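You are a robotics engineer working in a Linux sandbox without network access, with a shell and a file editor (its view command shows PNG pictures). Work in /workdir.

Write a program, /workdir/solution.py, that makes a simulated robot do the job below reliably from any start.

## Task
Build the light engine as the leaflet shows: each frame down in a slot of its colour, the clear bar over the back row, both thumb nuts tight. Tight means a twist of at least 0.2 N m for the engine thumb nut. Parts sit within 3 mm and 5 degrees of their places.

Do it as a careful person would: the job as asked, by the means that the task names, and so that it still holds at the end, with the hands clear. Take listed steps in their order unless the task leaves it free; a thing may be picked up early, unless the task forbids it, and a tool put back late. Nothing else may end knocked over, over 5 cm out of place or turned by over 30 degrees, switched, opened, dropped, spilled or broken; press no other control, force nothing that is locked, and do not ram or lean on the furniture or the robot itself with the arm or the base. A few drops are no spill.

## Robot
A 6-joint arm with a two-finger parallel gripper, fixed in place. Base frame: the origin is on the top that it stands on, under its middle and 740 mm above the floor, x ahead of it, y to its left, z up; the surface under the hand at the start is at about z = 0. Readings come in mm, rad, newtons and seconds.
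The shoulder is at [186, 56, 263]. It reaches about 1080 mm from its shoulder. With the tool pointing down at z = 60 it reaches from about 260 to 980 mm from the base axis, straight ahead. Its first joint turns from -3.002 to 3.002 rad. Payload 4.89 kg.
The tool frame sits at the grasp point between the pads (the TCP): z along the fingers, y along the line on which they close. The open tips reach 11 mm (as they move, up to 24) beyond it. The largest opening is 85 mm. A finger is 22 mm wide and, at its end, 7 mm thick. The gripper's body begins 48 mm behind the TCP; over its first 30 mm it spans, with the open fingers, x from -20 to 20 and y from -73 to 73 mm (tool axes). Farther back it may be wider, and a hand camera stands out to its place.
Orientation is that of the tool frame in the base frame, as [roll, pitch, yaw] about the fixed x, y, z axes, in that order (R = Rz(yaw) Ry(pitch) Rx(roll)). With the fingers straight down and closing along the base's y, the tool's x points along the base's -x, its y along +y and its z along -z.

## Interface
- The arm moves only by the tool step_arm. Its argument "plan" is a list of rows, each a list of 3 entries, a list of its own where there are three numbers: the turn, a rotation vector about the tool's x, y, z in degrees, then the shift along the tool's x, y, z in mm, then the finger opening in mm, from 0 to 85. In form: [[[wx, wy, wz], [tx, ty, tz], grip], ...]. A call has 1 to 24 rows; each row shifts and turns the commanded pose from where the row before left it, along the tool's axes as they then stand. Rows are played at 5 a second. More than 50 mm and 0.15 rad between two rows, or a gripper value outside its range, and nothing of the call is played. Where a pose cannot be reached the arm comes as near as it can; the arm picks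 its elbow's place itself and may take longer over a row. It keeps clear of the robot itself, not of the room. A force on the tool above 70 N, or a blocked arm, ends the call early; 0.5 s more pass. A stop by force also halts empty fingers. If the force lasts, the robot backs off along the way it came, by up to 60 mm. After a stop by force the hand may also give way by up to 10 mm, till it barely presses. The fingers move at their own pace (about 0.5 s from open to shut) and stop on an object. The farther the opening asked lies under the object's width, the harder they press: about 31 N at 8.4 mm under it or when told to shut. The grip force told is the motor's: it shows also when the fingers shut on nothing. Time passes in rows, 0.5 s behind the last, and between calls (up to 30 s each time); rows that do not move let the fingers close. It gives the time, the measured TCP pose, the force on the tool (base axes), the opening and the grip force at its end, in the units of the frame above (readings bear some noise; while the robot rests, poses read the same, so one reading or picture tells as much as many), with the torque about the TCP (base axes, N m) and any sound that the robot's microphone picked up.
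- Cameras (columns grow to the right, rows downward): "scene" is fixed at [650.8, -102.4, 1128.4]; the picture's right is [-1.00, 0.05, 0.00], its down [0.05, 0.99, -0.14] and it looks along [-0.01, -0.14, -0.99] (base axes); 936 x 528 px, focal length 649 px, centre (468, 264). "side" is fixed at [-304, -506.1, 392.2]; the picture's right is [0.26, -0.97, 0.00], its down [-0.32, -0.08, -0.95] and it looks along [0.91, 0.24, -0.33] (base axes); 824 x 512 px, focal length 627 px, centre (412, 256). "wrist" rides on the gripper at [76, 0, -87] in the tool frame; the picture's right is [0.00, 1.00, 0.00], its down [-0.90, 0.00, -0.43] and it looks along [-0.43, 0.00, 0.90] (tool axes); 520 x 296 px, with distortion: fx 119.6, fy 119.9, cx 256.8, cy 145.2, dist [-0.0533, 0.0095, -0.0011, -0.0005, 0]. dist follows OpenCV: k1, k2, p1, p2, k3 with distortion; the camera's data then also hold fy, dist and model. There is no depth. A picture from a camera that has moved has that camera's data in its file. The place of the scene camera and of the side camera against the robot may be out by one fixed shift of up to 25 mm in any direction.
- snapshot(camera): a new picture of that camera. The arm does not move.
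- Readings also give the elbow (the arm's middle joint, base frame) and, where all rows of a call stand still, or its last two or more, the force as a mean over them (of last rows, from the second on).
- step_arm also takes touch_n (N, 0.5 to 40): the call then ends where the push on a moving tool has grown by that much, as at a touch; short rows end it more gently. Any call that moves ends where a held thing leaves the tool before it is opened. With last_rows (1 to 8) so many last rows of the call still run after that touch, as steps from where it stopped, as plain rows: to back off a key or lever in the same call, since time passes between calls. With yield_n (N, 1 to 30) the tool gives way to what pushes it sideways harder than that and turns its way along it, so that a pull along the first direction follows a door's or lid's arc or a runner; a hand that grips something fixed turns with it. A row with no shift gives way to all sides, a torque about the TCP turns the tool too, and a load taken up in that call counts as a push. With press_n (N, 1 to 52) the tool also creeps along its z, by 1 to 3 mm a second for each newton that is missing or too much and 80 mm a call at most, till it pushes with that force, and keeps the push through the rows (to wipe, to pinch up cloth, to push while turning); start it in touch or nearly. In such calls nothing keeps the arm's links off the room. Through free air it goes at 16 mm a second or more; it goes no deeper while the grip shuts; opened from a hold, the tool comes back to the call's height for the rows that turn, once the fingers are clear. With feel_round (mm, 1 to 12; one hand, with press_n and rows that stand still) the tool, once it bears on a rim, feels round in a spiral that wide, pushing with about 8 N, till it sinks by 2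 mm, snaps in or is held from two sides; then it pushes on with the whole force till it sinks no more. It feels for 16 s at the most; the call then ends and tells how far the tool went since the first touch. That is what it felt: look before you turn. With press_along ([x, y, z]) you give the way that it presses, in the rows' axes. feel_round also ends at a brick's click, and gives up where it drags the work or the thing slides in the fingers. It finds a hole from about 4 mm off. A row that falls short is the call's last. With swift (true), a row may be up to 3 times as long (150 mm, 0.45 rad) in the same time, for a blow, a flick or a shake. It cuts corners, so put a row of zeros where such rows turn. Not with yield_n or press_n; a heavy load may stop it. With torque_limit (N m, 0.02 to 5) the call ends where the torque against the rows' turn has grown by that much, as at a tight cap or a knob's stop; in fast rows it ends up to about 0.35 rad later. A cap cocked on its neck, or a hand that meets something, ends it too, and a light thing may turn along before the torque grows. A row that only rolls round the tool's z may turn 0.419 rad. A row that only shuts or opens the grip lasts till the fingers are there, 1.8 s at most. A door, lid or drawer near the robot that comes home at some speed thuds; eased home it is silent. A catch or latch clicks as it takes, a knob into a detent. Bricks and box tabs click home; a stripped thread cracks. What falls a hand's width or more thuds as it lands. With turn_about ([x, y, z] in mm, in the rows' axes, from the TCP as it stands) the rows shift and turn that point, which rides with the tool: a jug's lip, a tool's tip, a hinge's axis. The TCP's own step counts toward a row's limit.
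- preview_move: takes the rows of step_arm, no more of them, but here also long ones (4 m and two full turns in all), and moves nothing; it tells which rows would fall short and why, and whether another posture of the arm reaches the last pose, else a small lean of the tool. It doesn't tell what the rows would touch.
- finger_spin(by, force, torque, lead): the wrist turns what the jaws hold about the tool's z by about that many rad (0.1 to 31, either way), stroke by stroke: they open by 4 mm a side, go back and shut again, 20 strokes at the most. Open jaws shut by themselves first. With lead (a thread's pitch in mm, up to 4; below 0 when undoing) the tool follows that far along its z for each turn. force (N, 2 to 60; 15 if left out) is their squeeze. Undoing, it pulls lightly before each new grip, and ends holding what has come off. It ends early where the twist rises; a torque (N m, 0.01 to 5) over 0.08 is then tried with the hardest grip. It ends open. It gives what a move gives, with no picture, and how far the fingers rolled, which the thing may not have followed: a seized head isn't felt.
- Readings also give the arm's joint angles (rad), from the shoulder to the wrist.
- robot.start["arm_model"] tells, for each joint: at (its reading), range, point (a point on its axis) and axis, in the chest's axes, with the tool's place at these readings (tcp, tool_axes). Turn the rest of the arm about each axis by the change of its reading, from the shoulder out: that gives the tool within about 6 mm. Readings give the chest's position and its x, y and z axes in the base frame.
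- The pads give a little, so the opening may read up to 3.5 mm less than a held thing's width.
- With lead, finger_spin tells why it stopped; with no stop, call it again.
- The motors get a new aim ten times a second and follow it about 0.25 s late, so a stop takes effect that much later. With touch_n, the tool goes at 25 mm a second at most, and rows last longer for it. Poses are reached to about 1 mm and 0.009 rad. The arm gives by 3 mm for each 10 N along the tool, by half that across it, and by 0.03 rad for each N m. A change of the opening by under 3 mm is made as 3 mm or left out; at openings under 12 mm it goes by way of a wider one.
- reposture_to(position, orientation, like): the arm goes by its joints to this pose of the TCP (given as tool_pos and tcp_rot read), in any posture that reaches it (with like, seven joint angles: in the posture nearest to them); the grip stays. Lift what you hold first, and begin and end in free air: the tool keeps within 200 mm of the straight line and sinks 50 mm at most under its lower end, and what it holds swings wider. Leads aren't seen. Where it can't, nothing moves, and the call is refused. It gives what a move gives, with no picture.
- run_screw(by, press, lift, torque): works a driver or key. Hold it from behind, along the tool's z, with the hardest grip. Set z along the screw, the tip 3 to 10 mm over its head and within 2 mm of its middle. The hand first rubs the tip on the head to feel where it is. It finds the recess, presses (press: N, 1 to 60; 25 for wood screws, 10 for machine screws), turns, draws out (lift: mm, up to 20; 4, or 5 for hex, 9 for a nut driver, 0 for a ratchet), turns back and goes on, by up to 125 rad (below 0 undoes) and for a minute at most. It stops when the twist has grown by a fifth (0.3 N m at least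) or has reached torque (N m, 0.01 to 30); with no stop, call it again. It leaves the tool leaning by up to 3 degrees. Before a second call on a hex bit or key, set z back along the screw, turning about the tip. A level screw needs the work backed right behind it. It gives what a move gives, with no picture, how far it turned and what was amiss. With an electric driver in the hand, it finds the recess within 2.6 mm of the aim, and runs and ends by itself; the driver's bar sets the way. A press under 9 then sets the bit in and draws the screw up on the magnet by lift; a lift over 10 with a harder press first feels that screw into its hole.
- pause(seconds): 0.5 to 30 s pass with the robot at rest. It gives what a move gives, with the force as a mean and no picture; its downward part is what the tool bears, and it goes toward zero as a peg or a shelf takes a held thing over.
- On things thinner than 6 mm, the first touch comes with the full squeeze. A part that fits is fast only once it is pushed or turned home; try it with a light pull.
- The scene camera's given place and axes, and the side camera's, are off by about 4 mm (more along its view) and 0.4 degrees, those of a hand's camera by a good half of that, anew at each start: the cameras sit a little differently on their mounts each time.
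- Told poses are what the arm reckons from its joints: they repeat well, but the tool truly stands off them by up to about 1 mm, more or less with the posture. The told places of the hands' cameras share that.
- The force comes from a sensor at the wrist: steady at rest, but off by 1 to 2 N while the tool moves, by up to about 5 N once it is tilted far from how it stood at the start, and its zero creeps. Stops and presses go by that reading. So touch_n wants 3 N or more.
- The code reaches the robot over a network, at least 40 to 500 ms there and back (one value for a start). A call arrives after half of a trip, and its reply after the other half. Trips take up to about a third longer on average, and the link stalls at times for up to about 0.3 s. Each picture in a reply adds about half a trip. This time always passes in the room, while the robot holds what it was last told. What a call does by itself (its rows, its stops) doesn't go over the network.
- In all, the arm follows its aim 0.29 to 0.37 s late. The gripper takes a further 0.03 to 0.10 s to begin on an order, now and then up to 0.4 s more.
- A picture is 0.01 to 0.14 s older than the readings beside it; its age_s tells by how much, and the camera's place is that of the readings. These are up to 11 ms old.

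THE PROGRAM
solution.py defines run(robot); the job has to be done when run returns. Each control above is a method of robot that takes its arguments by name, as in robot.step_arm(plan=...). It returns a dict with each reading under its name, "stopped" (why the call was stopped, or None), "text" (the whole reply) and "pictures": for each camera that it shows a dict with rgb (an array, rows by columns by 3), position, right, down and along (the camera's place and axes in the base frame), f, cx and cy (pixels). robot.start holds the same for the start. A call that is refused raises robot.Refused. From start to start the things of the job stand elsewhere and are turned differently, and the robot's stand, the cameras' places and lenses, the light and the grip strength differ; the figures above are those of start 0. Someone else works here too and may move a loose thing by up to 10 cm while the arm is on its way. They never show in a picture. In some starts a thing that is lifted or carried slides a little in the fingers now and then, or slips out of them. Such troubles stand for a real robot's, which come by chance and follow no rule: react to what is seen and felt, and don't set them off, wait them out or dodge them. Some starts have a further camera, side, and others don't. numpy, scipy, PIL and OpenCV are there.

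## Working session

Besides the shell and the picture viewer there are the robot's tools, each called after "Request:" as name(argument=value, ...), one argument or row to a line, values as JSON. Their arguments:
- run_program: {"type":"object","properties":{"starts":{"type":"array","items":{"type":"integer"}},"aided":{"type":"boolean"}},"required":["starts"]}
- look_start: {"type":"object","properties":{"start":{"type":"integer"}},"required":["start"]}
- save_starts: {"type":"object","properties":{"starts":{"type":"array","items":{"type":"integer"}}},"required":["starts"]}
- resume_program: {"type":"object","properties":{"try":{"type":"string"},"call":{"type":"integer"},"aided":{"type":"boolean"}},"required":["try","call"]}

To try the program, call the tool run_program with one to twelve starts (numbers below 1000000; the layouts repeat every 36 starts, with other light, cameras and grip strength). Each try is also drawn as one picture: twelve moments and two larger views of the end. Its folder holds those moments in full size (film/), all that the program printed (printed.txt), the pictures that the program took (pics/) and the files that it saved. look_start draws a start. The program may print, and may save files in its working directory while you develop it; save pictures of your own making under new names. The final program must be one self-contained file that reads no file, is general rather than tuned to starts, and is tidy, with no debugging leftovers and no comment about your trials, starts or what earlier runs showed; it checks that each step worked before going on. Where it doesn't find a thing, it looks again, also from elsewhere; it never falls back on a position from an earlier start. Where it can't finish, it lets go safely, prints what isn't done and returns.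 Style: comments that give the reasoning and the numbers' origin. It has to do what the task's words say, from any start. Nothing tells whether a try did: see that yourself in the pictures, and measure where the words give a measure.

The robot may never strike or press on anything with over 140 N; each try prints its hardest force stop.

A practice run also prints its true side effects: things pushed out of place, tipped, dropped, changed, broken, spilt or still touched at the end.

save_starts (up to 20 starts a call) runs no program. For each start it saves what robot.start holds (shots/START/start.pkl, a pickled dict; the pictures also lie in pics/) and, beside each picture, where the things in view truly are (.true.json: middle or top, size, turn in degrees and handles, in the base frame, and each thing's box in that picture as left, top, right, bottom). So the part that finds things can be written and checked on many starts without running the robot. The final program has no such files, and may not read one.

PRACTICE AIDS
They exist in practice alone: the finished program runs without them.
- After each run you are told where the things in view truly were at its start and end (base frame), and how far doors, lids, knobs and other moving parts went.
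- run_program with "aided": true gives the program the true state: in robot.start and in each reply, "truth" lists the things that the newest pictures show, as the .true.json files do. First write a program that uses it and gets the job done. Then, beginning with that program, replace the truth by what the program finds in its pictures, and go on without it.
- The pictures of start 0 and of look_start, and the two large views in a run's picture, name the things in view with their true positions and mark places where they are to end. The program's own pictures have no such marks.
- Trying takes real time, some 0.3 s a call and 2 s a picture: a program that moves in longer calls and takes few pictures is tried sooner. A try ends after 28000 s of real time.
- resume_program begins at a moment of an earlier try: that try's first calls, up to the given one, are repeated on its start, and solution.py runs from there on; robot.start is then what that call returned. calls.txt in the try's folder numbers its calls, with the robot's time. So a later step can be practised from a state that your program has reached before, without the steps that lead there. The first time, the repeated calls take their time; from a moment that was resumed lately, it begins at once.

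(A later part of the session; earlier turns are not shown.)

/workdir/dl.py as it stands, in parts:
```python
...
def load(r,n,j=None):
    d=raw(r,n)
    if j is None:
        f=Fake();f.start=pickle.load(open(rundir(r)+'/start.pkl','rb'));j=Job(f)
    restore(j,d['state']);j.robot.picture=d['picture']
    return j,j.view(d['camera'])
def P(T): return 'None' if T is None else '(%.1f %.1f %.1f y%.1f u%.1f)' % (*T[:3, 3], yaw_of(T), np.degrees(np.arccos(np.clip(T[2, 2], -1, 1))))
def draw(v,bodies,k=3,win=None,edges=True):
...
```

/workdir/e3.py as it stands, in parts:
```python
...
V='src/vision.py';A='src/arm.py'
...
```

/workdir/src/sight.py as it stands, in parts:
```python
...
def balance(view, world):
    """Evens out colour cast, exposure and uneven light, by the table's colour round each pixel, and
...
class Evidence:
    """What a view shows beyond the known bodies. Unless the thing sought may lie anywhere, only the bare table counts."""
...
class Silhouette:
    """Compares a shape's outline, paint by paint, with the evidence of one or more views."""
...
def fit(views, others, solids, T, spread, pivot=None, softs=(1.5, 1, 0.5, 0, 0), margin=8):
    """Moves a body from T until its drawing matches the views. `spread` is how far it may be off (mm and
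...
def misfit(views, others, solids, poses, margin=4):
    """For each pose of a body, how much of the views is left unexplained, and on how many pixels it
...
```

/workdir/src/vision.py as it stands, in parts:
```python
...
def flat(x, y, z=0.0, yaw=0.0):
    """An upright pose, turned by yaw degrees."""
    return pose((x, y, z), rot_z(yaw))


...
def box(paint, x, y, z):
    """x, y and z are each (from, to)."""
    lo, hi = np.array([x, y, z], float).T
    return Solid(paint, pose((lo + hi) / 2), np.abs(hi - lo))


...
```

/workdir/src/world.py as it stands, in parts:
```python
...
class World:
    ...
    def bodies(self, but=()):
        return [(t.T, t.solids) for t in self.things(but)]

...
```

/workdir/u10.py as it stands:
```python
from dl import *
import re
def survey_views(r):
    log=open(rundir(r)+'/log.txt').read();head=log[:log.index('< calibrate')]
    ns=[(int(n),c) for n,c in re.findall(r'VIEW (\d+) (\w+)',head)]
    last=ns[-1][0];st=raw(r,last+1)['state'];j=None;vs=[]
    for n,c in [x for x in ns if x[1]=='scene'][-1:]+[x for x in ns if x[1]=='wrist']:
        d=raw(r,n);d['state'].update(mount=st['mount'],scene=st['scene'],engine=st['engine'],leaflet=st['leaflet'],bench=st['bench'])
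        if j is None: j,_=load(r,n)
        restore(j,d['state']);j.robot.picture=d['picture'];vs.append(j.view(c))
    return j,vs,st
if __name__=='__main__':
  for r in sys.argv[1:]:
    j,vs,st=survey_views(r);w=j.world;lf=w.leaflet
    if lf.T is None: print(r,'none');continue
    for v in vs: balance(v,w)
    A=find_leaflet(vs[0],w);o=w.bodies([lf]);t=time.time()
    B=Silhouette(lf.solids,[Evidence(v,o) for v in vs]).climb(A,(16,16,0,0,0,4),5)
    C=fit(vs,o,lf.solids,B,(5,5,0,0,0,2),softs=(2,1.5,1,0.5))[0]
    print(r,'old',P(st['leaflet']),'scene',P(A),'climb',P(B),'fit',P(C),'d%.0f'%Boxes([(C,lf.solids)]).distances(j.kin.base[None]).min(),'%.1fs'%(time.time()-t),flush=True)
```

View /workdir/v/a.png

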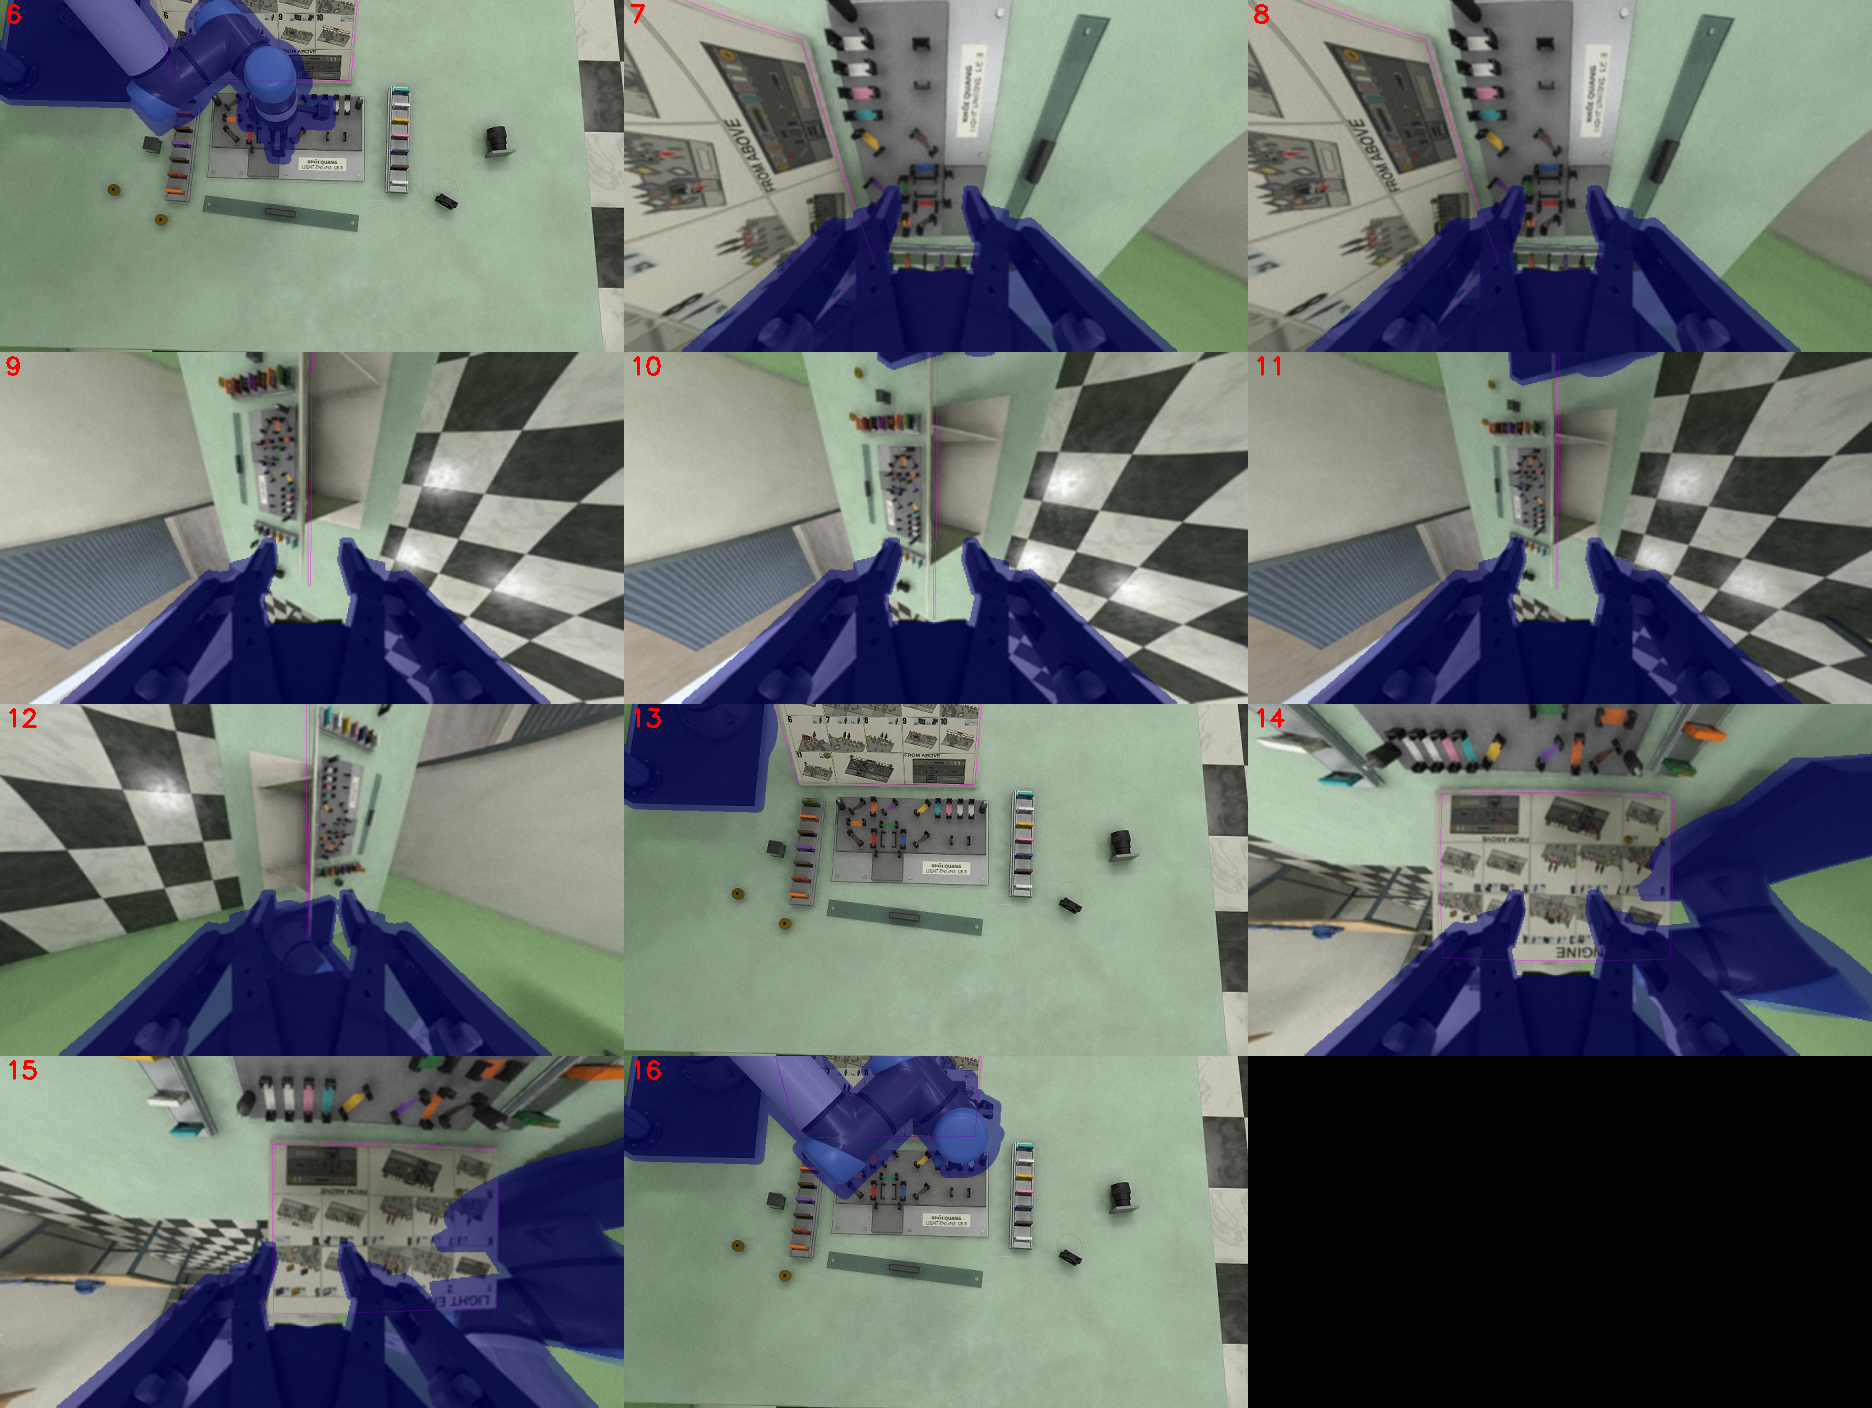

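```bash
cd /workdir && export OMP_NUM_THREADS=1 OPENBLAS_NUM_THREADS=1 && cat > u13.py <<'E'
from dl import *
ims=[];j=None
for n,win in ((9,(180,0,360,220)),(10,(180,0,360,220)),(12,(170,0,350,220)),(14,(130,40,390,240)),(15,(200,40,460,240))):
    j,v=load('36.18',n,j);lf=j.world.leaflet
    im=draw(v,[(lf.T,lf.solids)],4,win);ims.append(im)
cv2.imwrite('v/a.png',np.hstack(ims[:3]));cv2.imwrite('v/b.png',np.hstack(ims[3:]))
E
python3 u13.py
```

```text
(no output)
```

View /workdir/v/a.png

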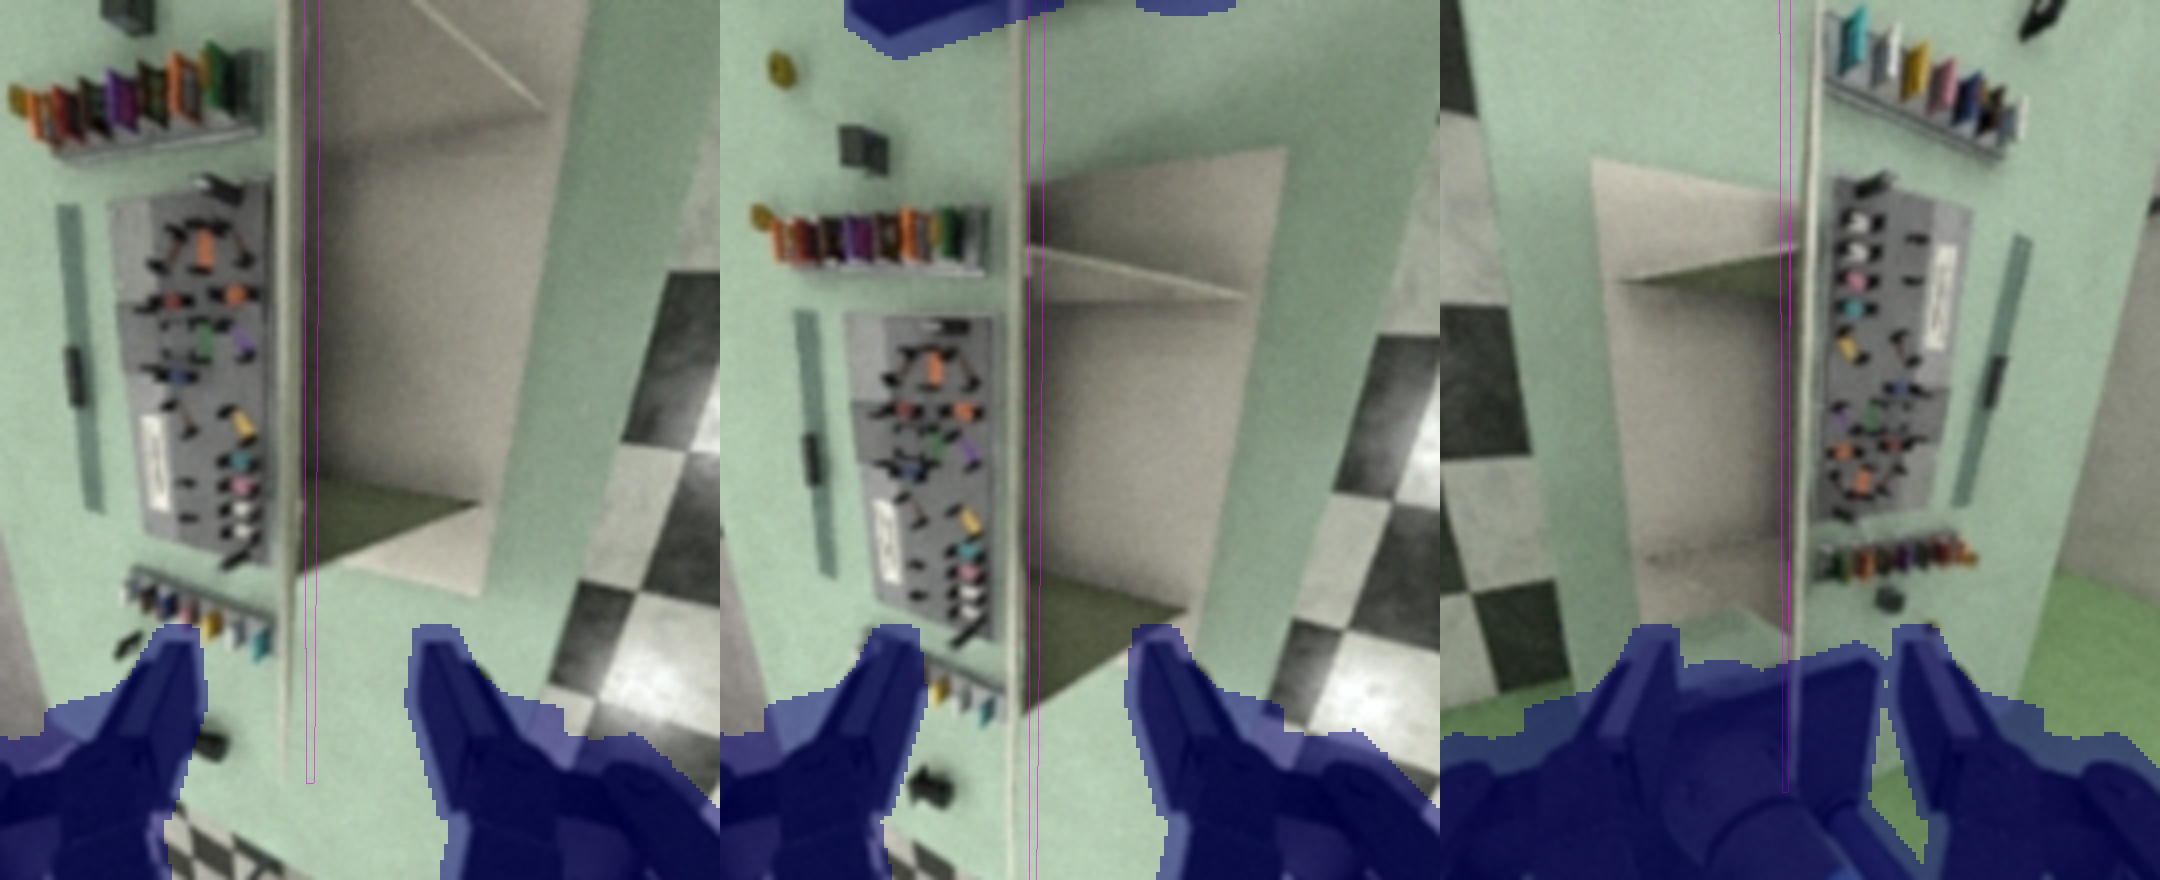

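View /workdir/v/b.png

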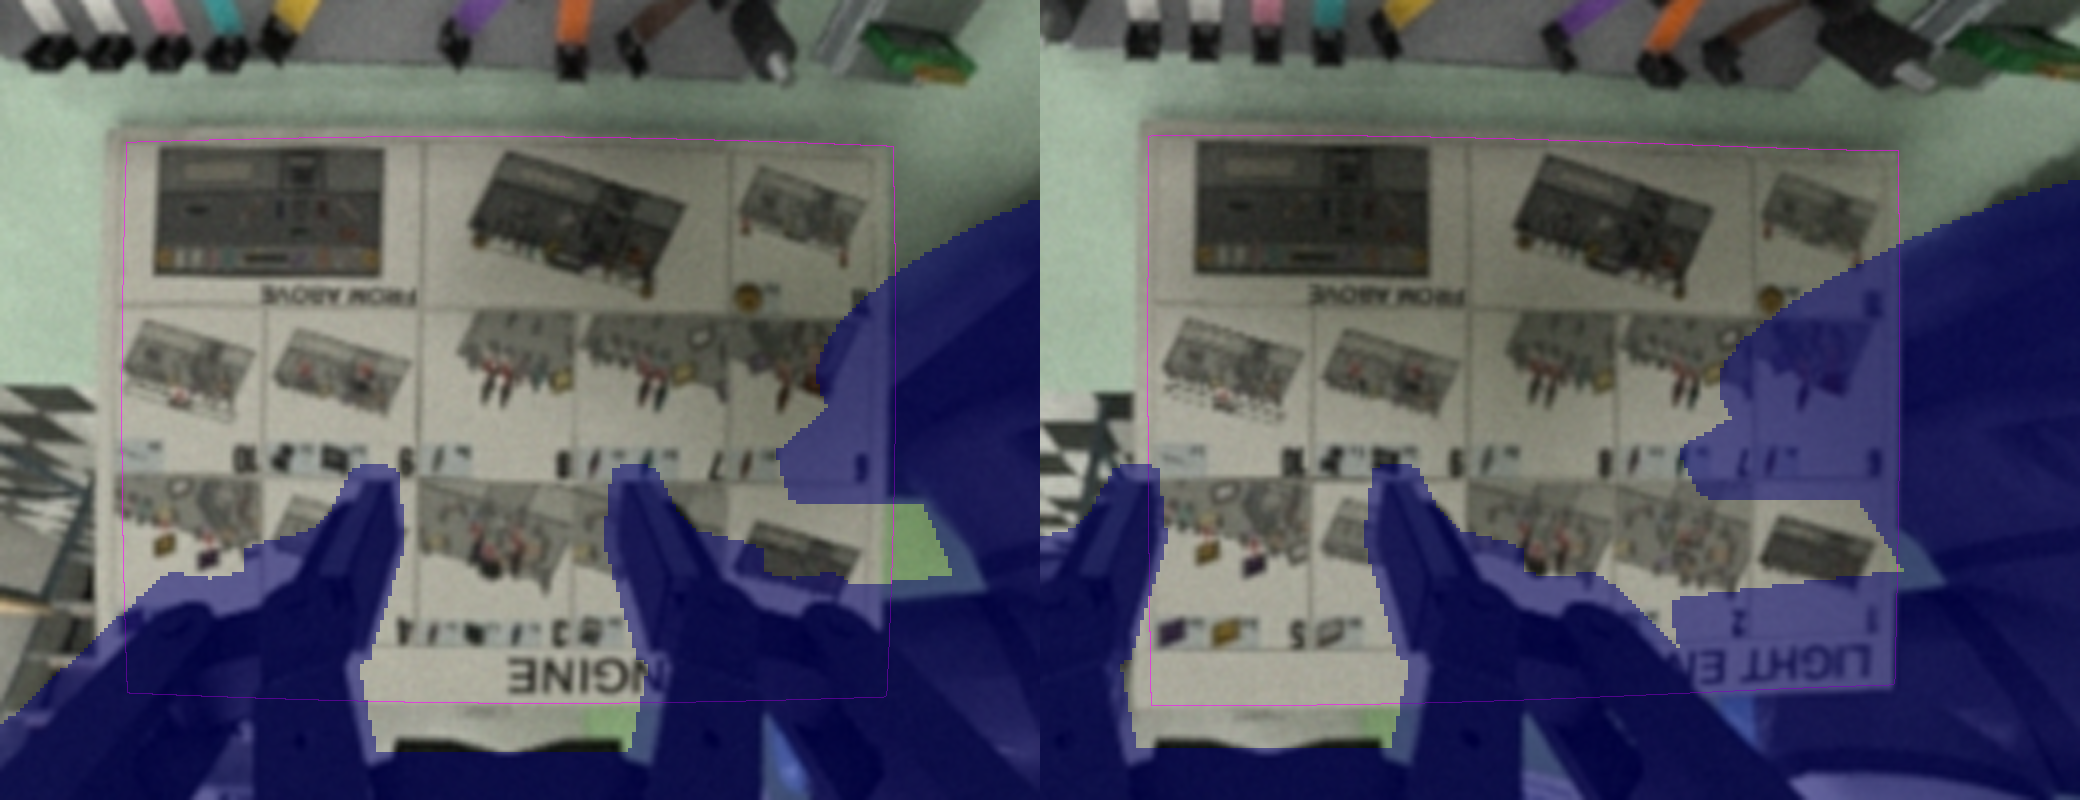

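```bash
cd /workdir && export OMP_NUM_THREADS=1 OPENBLAS_NUM_THREADS=1 && cat > u14.py <<'E'
from dl import *
j=None;V={}
for n in range(6,17):
    j,v=load('36.18',n,j);balance(v,j.world);V[n]=v
w=j.world;lf=w.leaflet;o=w.bodies([lf]);T0=lf.T
def climb(ns,T=T0): return Silhouette(lf.solids,[Evidence(V[n],o) for n in ns]).climb(T,(16,16,0,0,0,4),5)
for ns in ([6],[13],[16],[14],[15],[13,14],[14,15],[7],[6,7]): print(ns,P(climb(ns)))
A=climb([13])
for ns in ([13],[14],[9],[10],[11],[12],[9,10,11,12],[9,10,11,12,13,14,15]):
    print('fit',ns,P(fit([V[n] for n in ns],o,lf.solids,A,(6,6,0,0,0,2),softs=(2,1.5,1,0.5,0))[0]))
for dep in (170,180,190,200,210):
    S=lf.solids+[box('foot',(-212.5,212.5),(2,dep),(0,3))]
    vs=[V[n] for n in (9,10,11,12,13,14,15)]
    T=fit(vs,o,S,A,(6,6,0,0,0,2),softs=(2,1.5,1,0.5,0))[0];print(dep,P(T),misfit(vs,o,S,[T,T@flat(0,40)]))
ims=[draw(V[n],[(A,lf.solids+[box('foot',(-212.5,212.5),(2,190),(0,3))])],4,win) for n,win in ((9,(180,0,360,220)),(10,(180,0,360,220)),(12,(170,0,350,220)))]
cv2.imwrite('v/a.png',np.hstack(ims))
E
python3 u14.py
```

```text
[6] (435.5 -131.1 -0.0 y0.3 u0.0)
[13] (437.2 -133.1 -0.0 y0.8 u0.0)
[16] (428.8 -142.0 -0.0 y-2.5 u0.0)
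[14] (440.9 -135.1 -0.0 y1.3 u0.0)
[15] (437.3 -154.0 -0.0 y3.0 u0.0)
[13, 14] (437.2 -133.1 -0.0 y0.8 u0.0)
[14, 15] (440.6 -137.1 -0.0 y1.8 u0.0)
[7] (446.8 -129.1 -0.0 y-0.2 u0.0)
[6, 7] (442.2 -130.1 -0.0 y0.0 u0.0)
fit [13] (440.3 -129.4 -0.0 y2.2 u0.0)
fit [14] (434.5 -135.2 -0.0 y-0.3 u0.0)
fit [9] (434.6 -132.8 -0.0 y0.8 u0.0)
fit [10] (435.1 -131.4 -0.0 y1.0 u0.0)
fit [11] (434.6 -129.4 -0.0 y1.2 u0.0)
fit [12] (437.3 -126.7 -0.0 y-2.2 u0.0)
fit [9, 10, 11, 12] (433.7 -132.0 -0.0 y0.5 u0.0)
fit [9, 10, 11, 12, 13, 14, 15] (435.4 -132.1 -0.0 y0.5 u0.0)
170 (433.9 -133.2 -0.0 y0.8 u0.0) [[205677.57  99342.86]
 [211066.59  87618.25]]
180 (434.0 -133.1 -0.0 y0.8 u0.0) [[207192.53 100919.83]
 [213918.98  89441.26]]
190 (434.2 -133.2 -0.0 y0.9 u0.0) [[208861.5  102598.04]
 [216358.    91333.89]]
200 (433.9 -133.1 -0.0 y0.9 u0.0) [[214304.13 104238.72]
 [219786.03  93244.92]]
210 (433.6 -133.1 -0.0 y0.9 u0.0) [[219405.46 105963.03]
 [224254.59  95252.13]]
```

View /workdir/v/a.png

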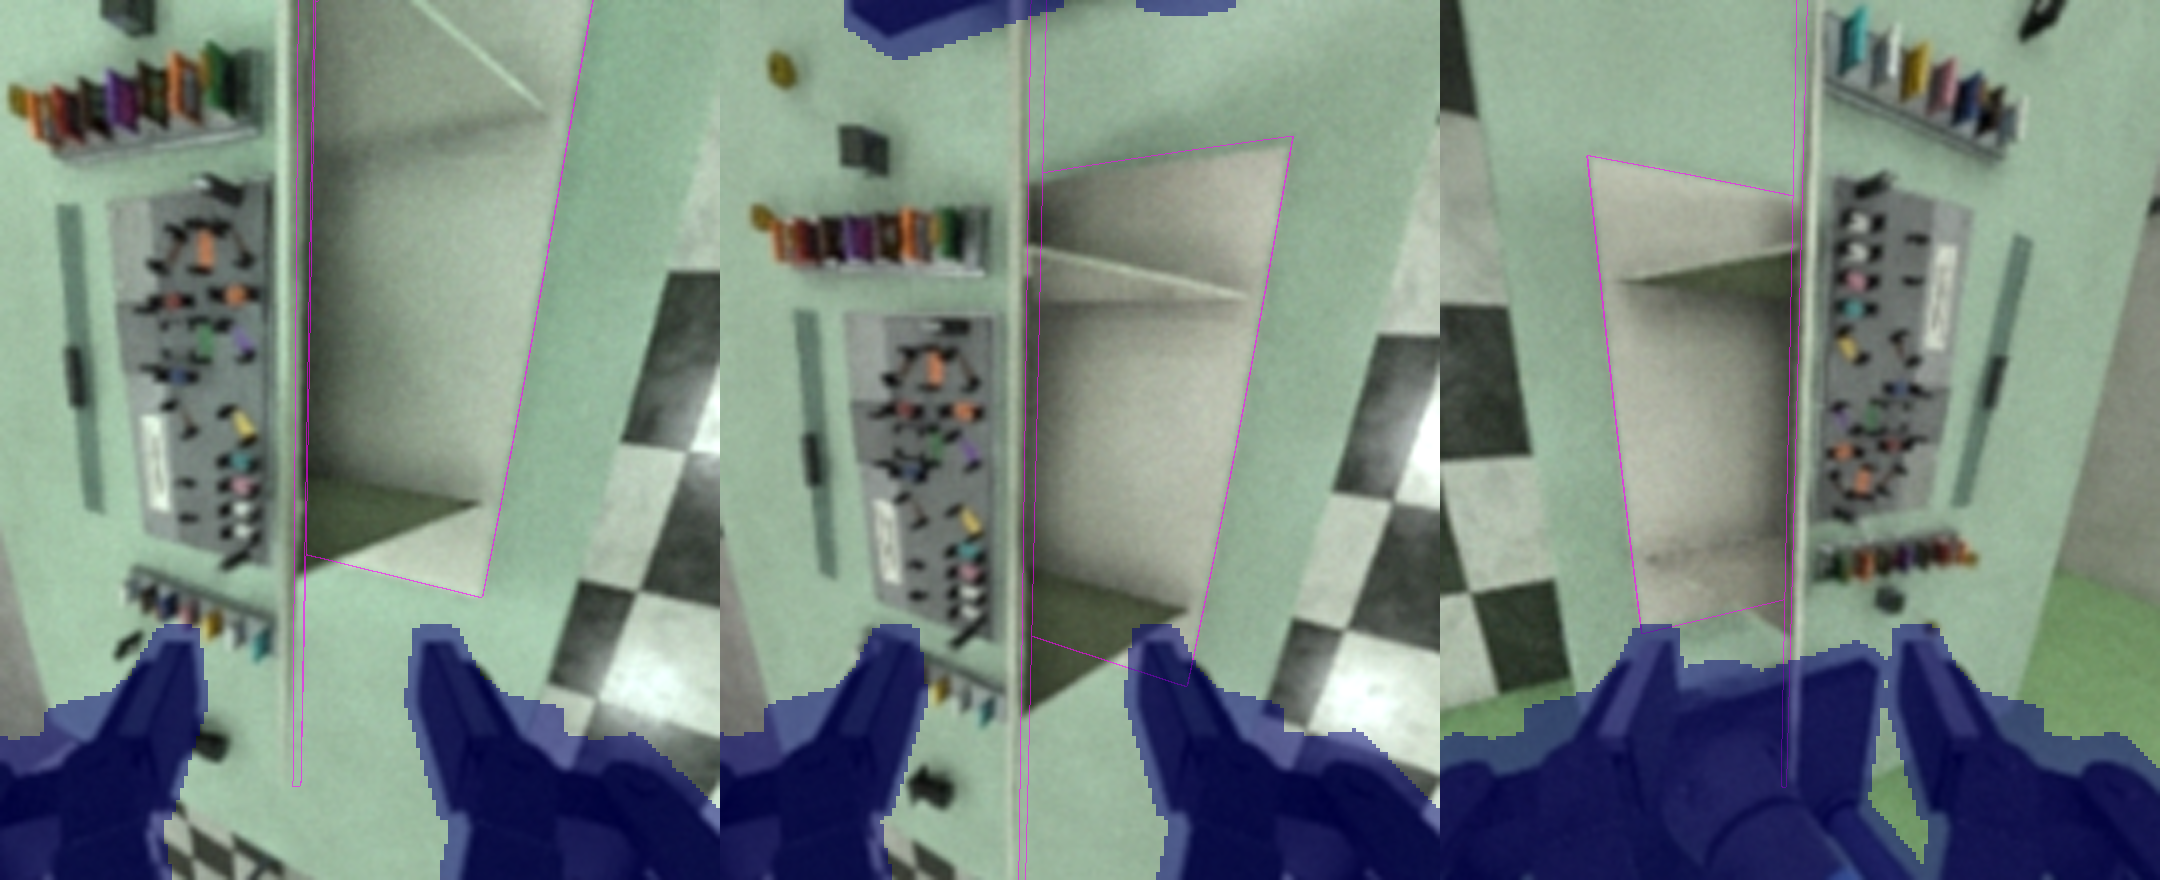

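```bash
cd /workdir && export OMP_NUM_THREADS=1 OPENBLAS_NUM_THREADS=1 && ls runs | tr '\n' ' '; python3 u10.py $(ls runs | grep -E '^0(2[4-9]|3[0-4])_' | while read d; do [ -f runs/$d/log.txt ] && grep -q '< calibrate' runs/$d/log.txt && echo $d; done | sed 's/^0*//; s/_start/./') 2>&1 | cut -c1-220
```

```text
003_start12 004_start12 005_start12 006_start12 007_start12 008_start12 009_start12 010_start12 011_start12 012_start12 013_start12 014_start12 015_start12 016_start12 017_start48 018_start7 019_start7 020_start7 021_start0 021_start12 021_start14 021_start25 021_start3 021_start9 022_start14 023_start3 024_start0 024_start10 024_start12 024_start14 024_start16 024_start21 024_start25 024_start9 025_start16 026_start1 026_start11 026_start16 026_start17 026_start19 026_start2 026_start20 026_start5 026_start6 026_start9 027_start18 027_start32 027_start33 027_start37 028_start13 028_start22 028_start54 028_start8 029_start23 029_start24 029_start26 029_start27 030_start23 031_start28 031_start29 031_start30 031_start31 032_start104729 032_start51 032_start70 032_start71 032_start76 033_start104 033_start314159 033_start43 033_start58 033_start90 034_start104 034_start43 034_start70 035_start43 036_start18 24.0 old (628.6 -553.7 0.0 y176.0 u0.0) scene (628.6 -553.7 0.0 y176.0 u0.0) climb (627.9 -550.6 0.0 y177.3 u0.0) fit (636.2 -545.6 0.0 y176.0 u0.0) d695 2.9s
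24.10 old (569.8 -110.4 -0.0 y1.4 u0.0) scene (569.8 -110.4 -0.0 y1.4 u0.0) climb (566.8 -111.4 -0.0 y1.4 u0.0) fit (565.5 -120.6 -0.0 y2.3 u0.0) d288 1.2s
24.12 old (583.4 -141.2 -0.0 y0.0 u0.0) scene (586.4 -142.7 -0.0 y1.1 u0.0) climb (582.0 -143.7 -0.0 y0.1 u0.0) fit (585.7 -138.5 -0.0 y0.9 u0.0) d311 1.2s
24.14 old (513.7 -30.8 -0.0 y-1.4 u0.0) scene (513.7 -30.8 -0.0 y-1.4 u0.0) climb (513.0 -30.8 -0.0 y-1.9 u0.0) fit (514.9 -36.5 -0.0 y-0.2 u0.0) d263 1.2s
24.16 old (495.1 -75.0 -0.0 y-0.1 u0.0) scene (493.6 -73.5 -0.0 y-0.1 u0.0) climb (496.6 -75.5 -0.0 y0.7 u0.0) fit (494.9 -80.0 -0.0 y3.4 u0.0) d220 1.1s
24.21 none
24.25 old (594.0 -542.2 -0.0 y-176.1 u0.0) scene (594.0 -542.2 -0.0 y-176.1 u0.0) climb (599.1 -541.1 -0.0 y-176.9 u0.0) fit (597.8 -533.4 -0.0 y-175.9 u0.0) d690 1.2s
24.9 old (625.8 -90.3 -0.0 y-0.9 u0.0) scene (625.8 -90.3 -0.0 y-0.9 u0.0) climb (618.4 -93.3 -0.0 y-1.9 u0.0) fit (625.8 -99.4 -0.0 y-0.9 u0.0) d360 0.9s
26.1 old (451.7 -16.7 0.0 y-0.1 u0.0) scene (452.0 -6.7 0.0 y-2.1 u0.0) climb (457.1 -14.8 0.0 y0.9 u0.0) fit (452.8 -18.7 0.0 y-0.4 u0.0) d216 1.0s
26.11 old (607.6 -531.2 -0.0 y-178.3 u0.0) scene (609.2 -527.9 -0.0 y-178.0 u0.0) climb (611.2 -526.9 -0.0 y-178.0 u0.0) fit (606.2 -527.4 -0.0 y-177.4 u0.0) d685 1.2s
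26.16 old (491.0 -81.3 -0.0 y2.5 u0.0) scene (493.7 -73.5 -0.0 y-0.1 u0.0) climb (493.3 -75.5 -0.0 y0.4 u0.0) fit (491.3 -81.3 -0.0 y2.8 u0.0) d218 1.0s
26.17 old (621.7 -122.1 0.0 y2.9 u0.0) scene (620.1 -122.9 0.0 y1.7 u0.0) climb (616.4 -124.9 0.0 y1.2 u0.0) fit (618.2 -125.5 0.0 y2.3 u0.0) d341 1.4s
26.19 old (573.5 -97.9 0.0 y-2.3 u0.0) scene (577.6 -88.3 0.0 y-2.9 u0.0) climb (573.5 -92.2 0.0 y-3.6 u0.0) fit (571.9 -97.9 0.0 y-3.0 u0.0) d312 1.0s
26.2 old (586.5 -545.6 -0.0 y171.5 u0.0) scene (576.7 -546.6 -0.0 y173.6 u0.0) climb (580.0 -545.8 -0.0 y172.6 u0.0) fit (587.7 -543.9 -0.0 y171.1 u0.0) d657 1.1s
26.20 old (630.4 -528.1 -0.0 y-178.2 u0.0) scene (628.5 -529.8 -0.0 y-177.8 u0.0) climb (629.5 -529.8 -0.0 y-177.8 u0.0) fit (629.4 -528.1 -0.0 y-177.9 u0.0) d695 1.1s
26.5 old (482.7 -9.4 -0.0 y3.1 u0.0) scene (484.8 1.0 -0.0 y2.6 u0.0) climb (488.2 -5.9 -0.0 y3.6 u0.0) fit (483.5 -10.7 -0.0 y3.0 u0.0) d234 1.2s
26.6 old (526.7 -94.7 0.0 y1.8 u0.0) scene (529.4 -82.2 0.0 y0.3 u0.0) climb (532.8 -85.2 0.0 y1.3 u0.0) fit (529.0 -93.6 0.0 y1.4 u0.0) d257 1.1s
26.9 old (630.4 -89.0 -0.0 y1.8 u0.0) scene (625.9 -90.4 -0.0 y-0.9 u0.0) climb (617.5 -93.3 -0.0 y-1.9 u0.0) fit (625.1 -99.3 -0.0 y-0.9 u0.0) d359 0.9s
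27.18 old (436.8 -131.5 -0.0 y2.3 u0.0) scene (436.5 -133.7 -0.0 y0.8 u0.0) climb (443.6 -135.6 -0.0 y2.3 u0.0) fit (445.8 -134.6 -0.0 y4.1 u0.0) d164 1.1s
27.32 old (456.4 -97.8 -0.0 y0.4 u0.0) scene (458.5 -90.8 -0.0 y-0.7 u0.0) climb (456.2 -90.8 -0.0 y-1.0 u0.0) fit (455.0 -97.5 -0.0 y-0.3 u0.0) d189 0.9s
27.33 old (502.4 -113.1 0.0 y5.0 u0.0) scene (506.0 -106.4 0.0 y5.8 u0.0) climb (508.7 -108.3 0.0 y6.3 u0.0) fit (508.6 -115.6 0.0 y6.0 u0.0) d223 1.2s
27.37 old (450.4 -18.0 0.0 y-0.4 u0.0) scene (452.0 -9.3 0.0 y-1.6 u0.0) climb (456.3 -16.4 0.0 y0.1 u0.0) fit (453.2 -18.2 0.0 y-0.8 u0.0) d217 1.0s
28.13 old (599.2 -455.2 0.0 y179.1 u0.0) scene (590.5 -467.1 0.0 y178.2 u0.0) climb (593.5 -466.1 0.0 y178.2 u0.0) fit (598.2 -457.0 0.0 y178.6 u0.0) d616 1.1s
28.22 old (673.2 28.8 -0.0 y-9.1 u0.0) scene (673.4 37.0 -0.0 y-10.4 u0.0) climb (669.7 38.3 -0.0 y-11.7 u0.0) fit (673.0 30.3 -0.0 y-9.6 u0.0) d459 0.9s
28.54 old (432.3 -138.1 0.0 y2.1 u0.0) scene (436.9 -137.6 0.0 y1.1 u0.0) climb (442.0 -135.5 0.0 y1.9 u0.0) fit (443.5 -134.4 0.0 y2.8 u0.0) d165 1.2s
28.8 old (841.9 65.5 -0.0 y-136.4 u0.0) scene (845.7 52.5 -0.0 y-136.3 u0.0) climb (844.7 56.5 -0.0 y-136.3 u0.0) fit (842.8 65.5 -0.0 y-136.5 u0.0) d686 1.3s
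29.23 old (757.7 17.3 0.0 y-38.4 u0.0) scene (762.1 22.2 0.0 y-41.6 u0.0) climb (756.8 21.4 0.0 y-42.8 u0.0) fit (752.3 16.9 0.0 y-41.3 u0.0) d616 1.3s
29.24 old (609.3 61.4 -0.0 y2.7 u0.0) scene (613.4 73.3 -0.0 y0.7 u0.0) climb (612.4 72.3 -0.0 y0.7 u0.0) fit (612.7 62.9 -0.0 y1.8 u0.0) d383 1.2s
29.26 none
29.27 old (636.3 56.4 0.0 y1.8 u0.0) scene (650.7 60.2 0.0 y1.9 u0.0) climb (643.7 54.2 0.0 y1.1 u0.0) fit (638.6 51.4 0.0 y2.1 u0.0) d400 1.3s
31.28 old (589.8 -116.9 -0.0 y4.7 u0.0) scene (591.3 -113.9 -0.0 y2.0 u0.0) climb (589.0 -114.9 -0.0 y1.0 u0.0) fit (588.3 -117.9 -0.0 y2.1 u0.0) d312 1.4s
31.29 old (740.9 52.6 -0.0 y-44.5 u0.0) scene (750.1 49.2 -0.0 y-43.6 u0.0) climb (749.6 48.8 -0.0 y-43.1 u0.0) fit (741.5 48.6 -0.0 y-44.0 u0.0) d624 1.2s
31.30 old (593.3 -112.2 -0.0 y2.1 u0.0) scene (595.3 -105.6 -0.0 y-2.2 u0.0) climb (592.3 -107.6 -0.0 y-2.2 u0.0) fit (590.8 -117.6 -0.0 y-1.4 u0.0) d324 1.1s
31.31 old (636.7 -555.3 0.0 y176.9 u0.0) scene (629.3 -564.1 0.0 y178.1 u0.0) climb (626.3 -560.1 0.0 y178.8 u0.0) fit (632.0 -555.3 0.0 y177.3 u0.0) d704 0.9s
34.104 old (459.2 -93.2 -0.0 y2.1 u0.0) scene (457.2 -89.5 -0.0 y-1.1 u0.0) climb (457.2 -94.5 -0.0 y-0.3 u0.0) fit (454.8 -99.2 -0.0 y-0.6 u0.0) d190 1.0s
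34.43 old (642.7 -521.7 -0.0 y-179.8 u0.0) scene (636.2 -521.6 -0.0 y-177.4 u0.0) climb (635.9 -522.7 -0.0 y-177.1 u0.0) fit (637.1 -520.8 -0.0 y-178.3 u0.0) d693 1.3s
34.70 old (489.1 -95.6 -0.0 y5.1 u0.0) scene (489.7 -72.3 -0.0 y7.6 u0.0) climb (484.5 -99.0 -0.0 y0.1 u0.0) fit (489.6 -101.1 -0.0 y2.8 u0.0) d214 1.2s
```

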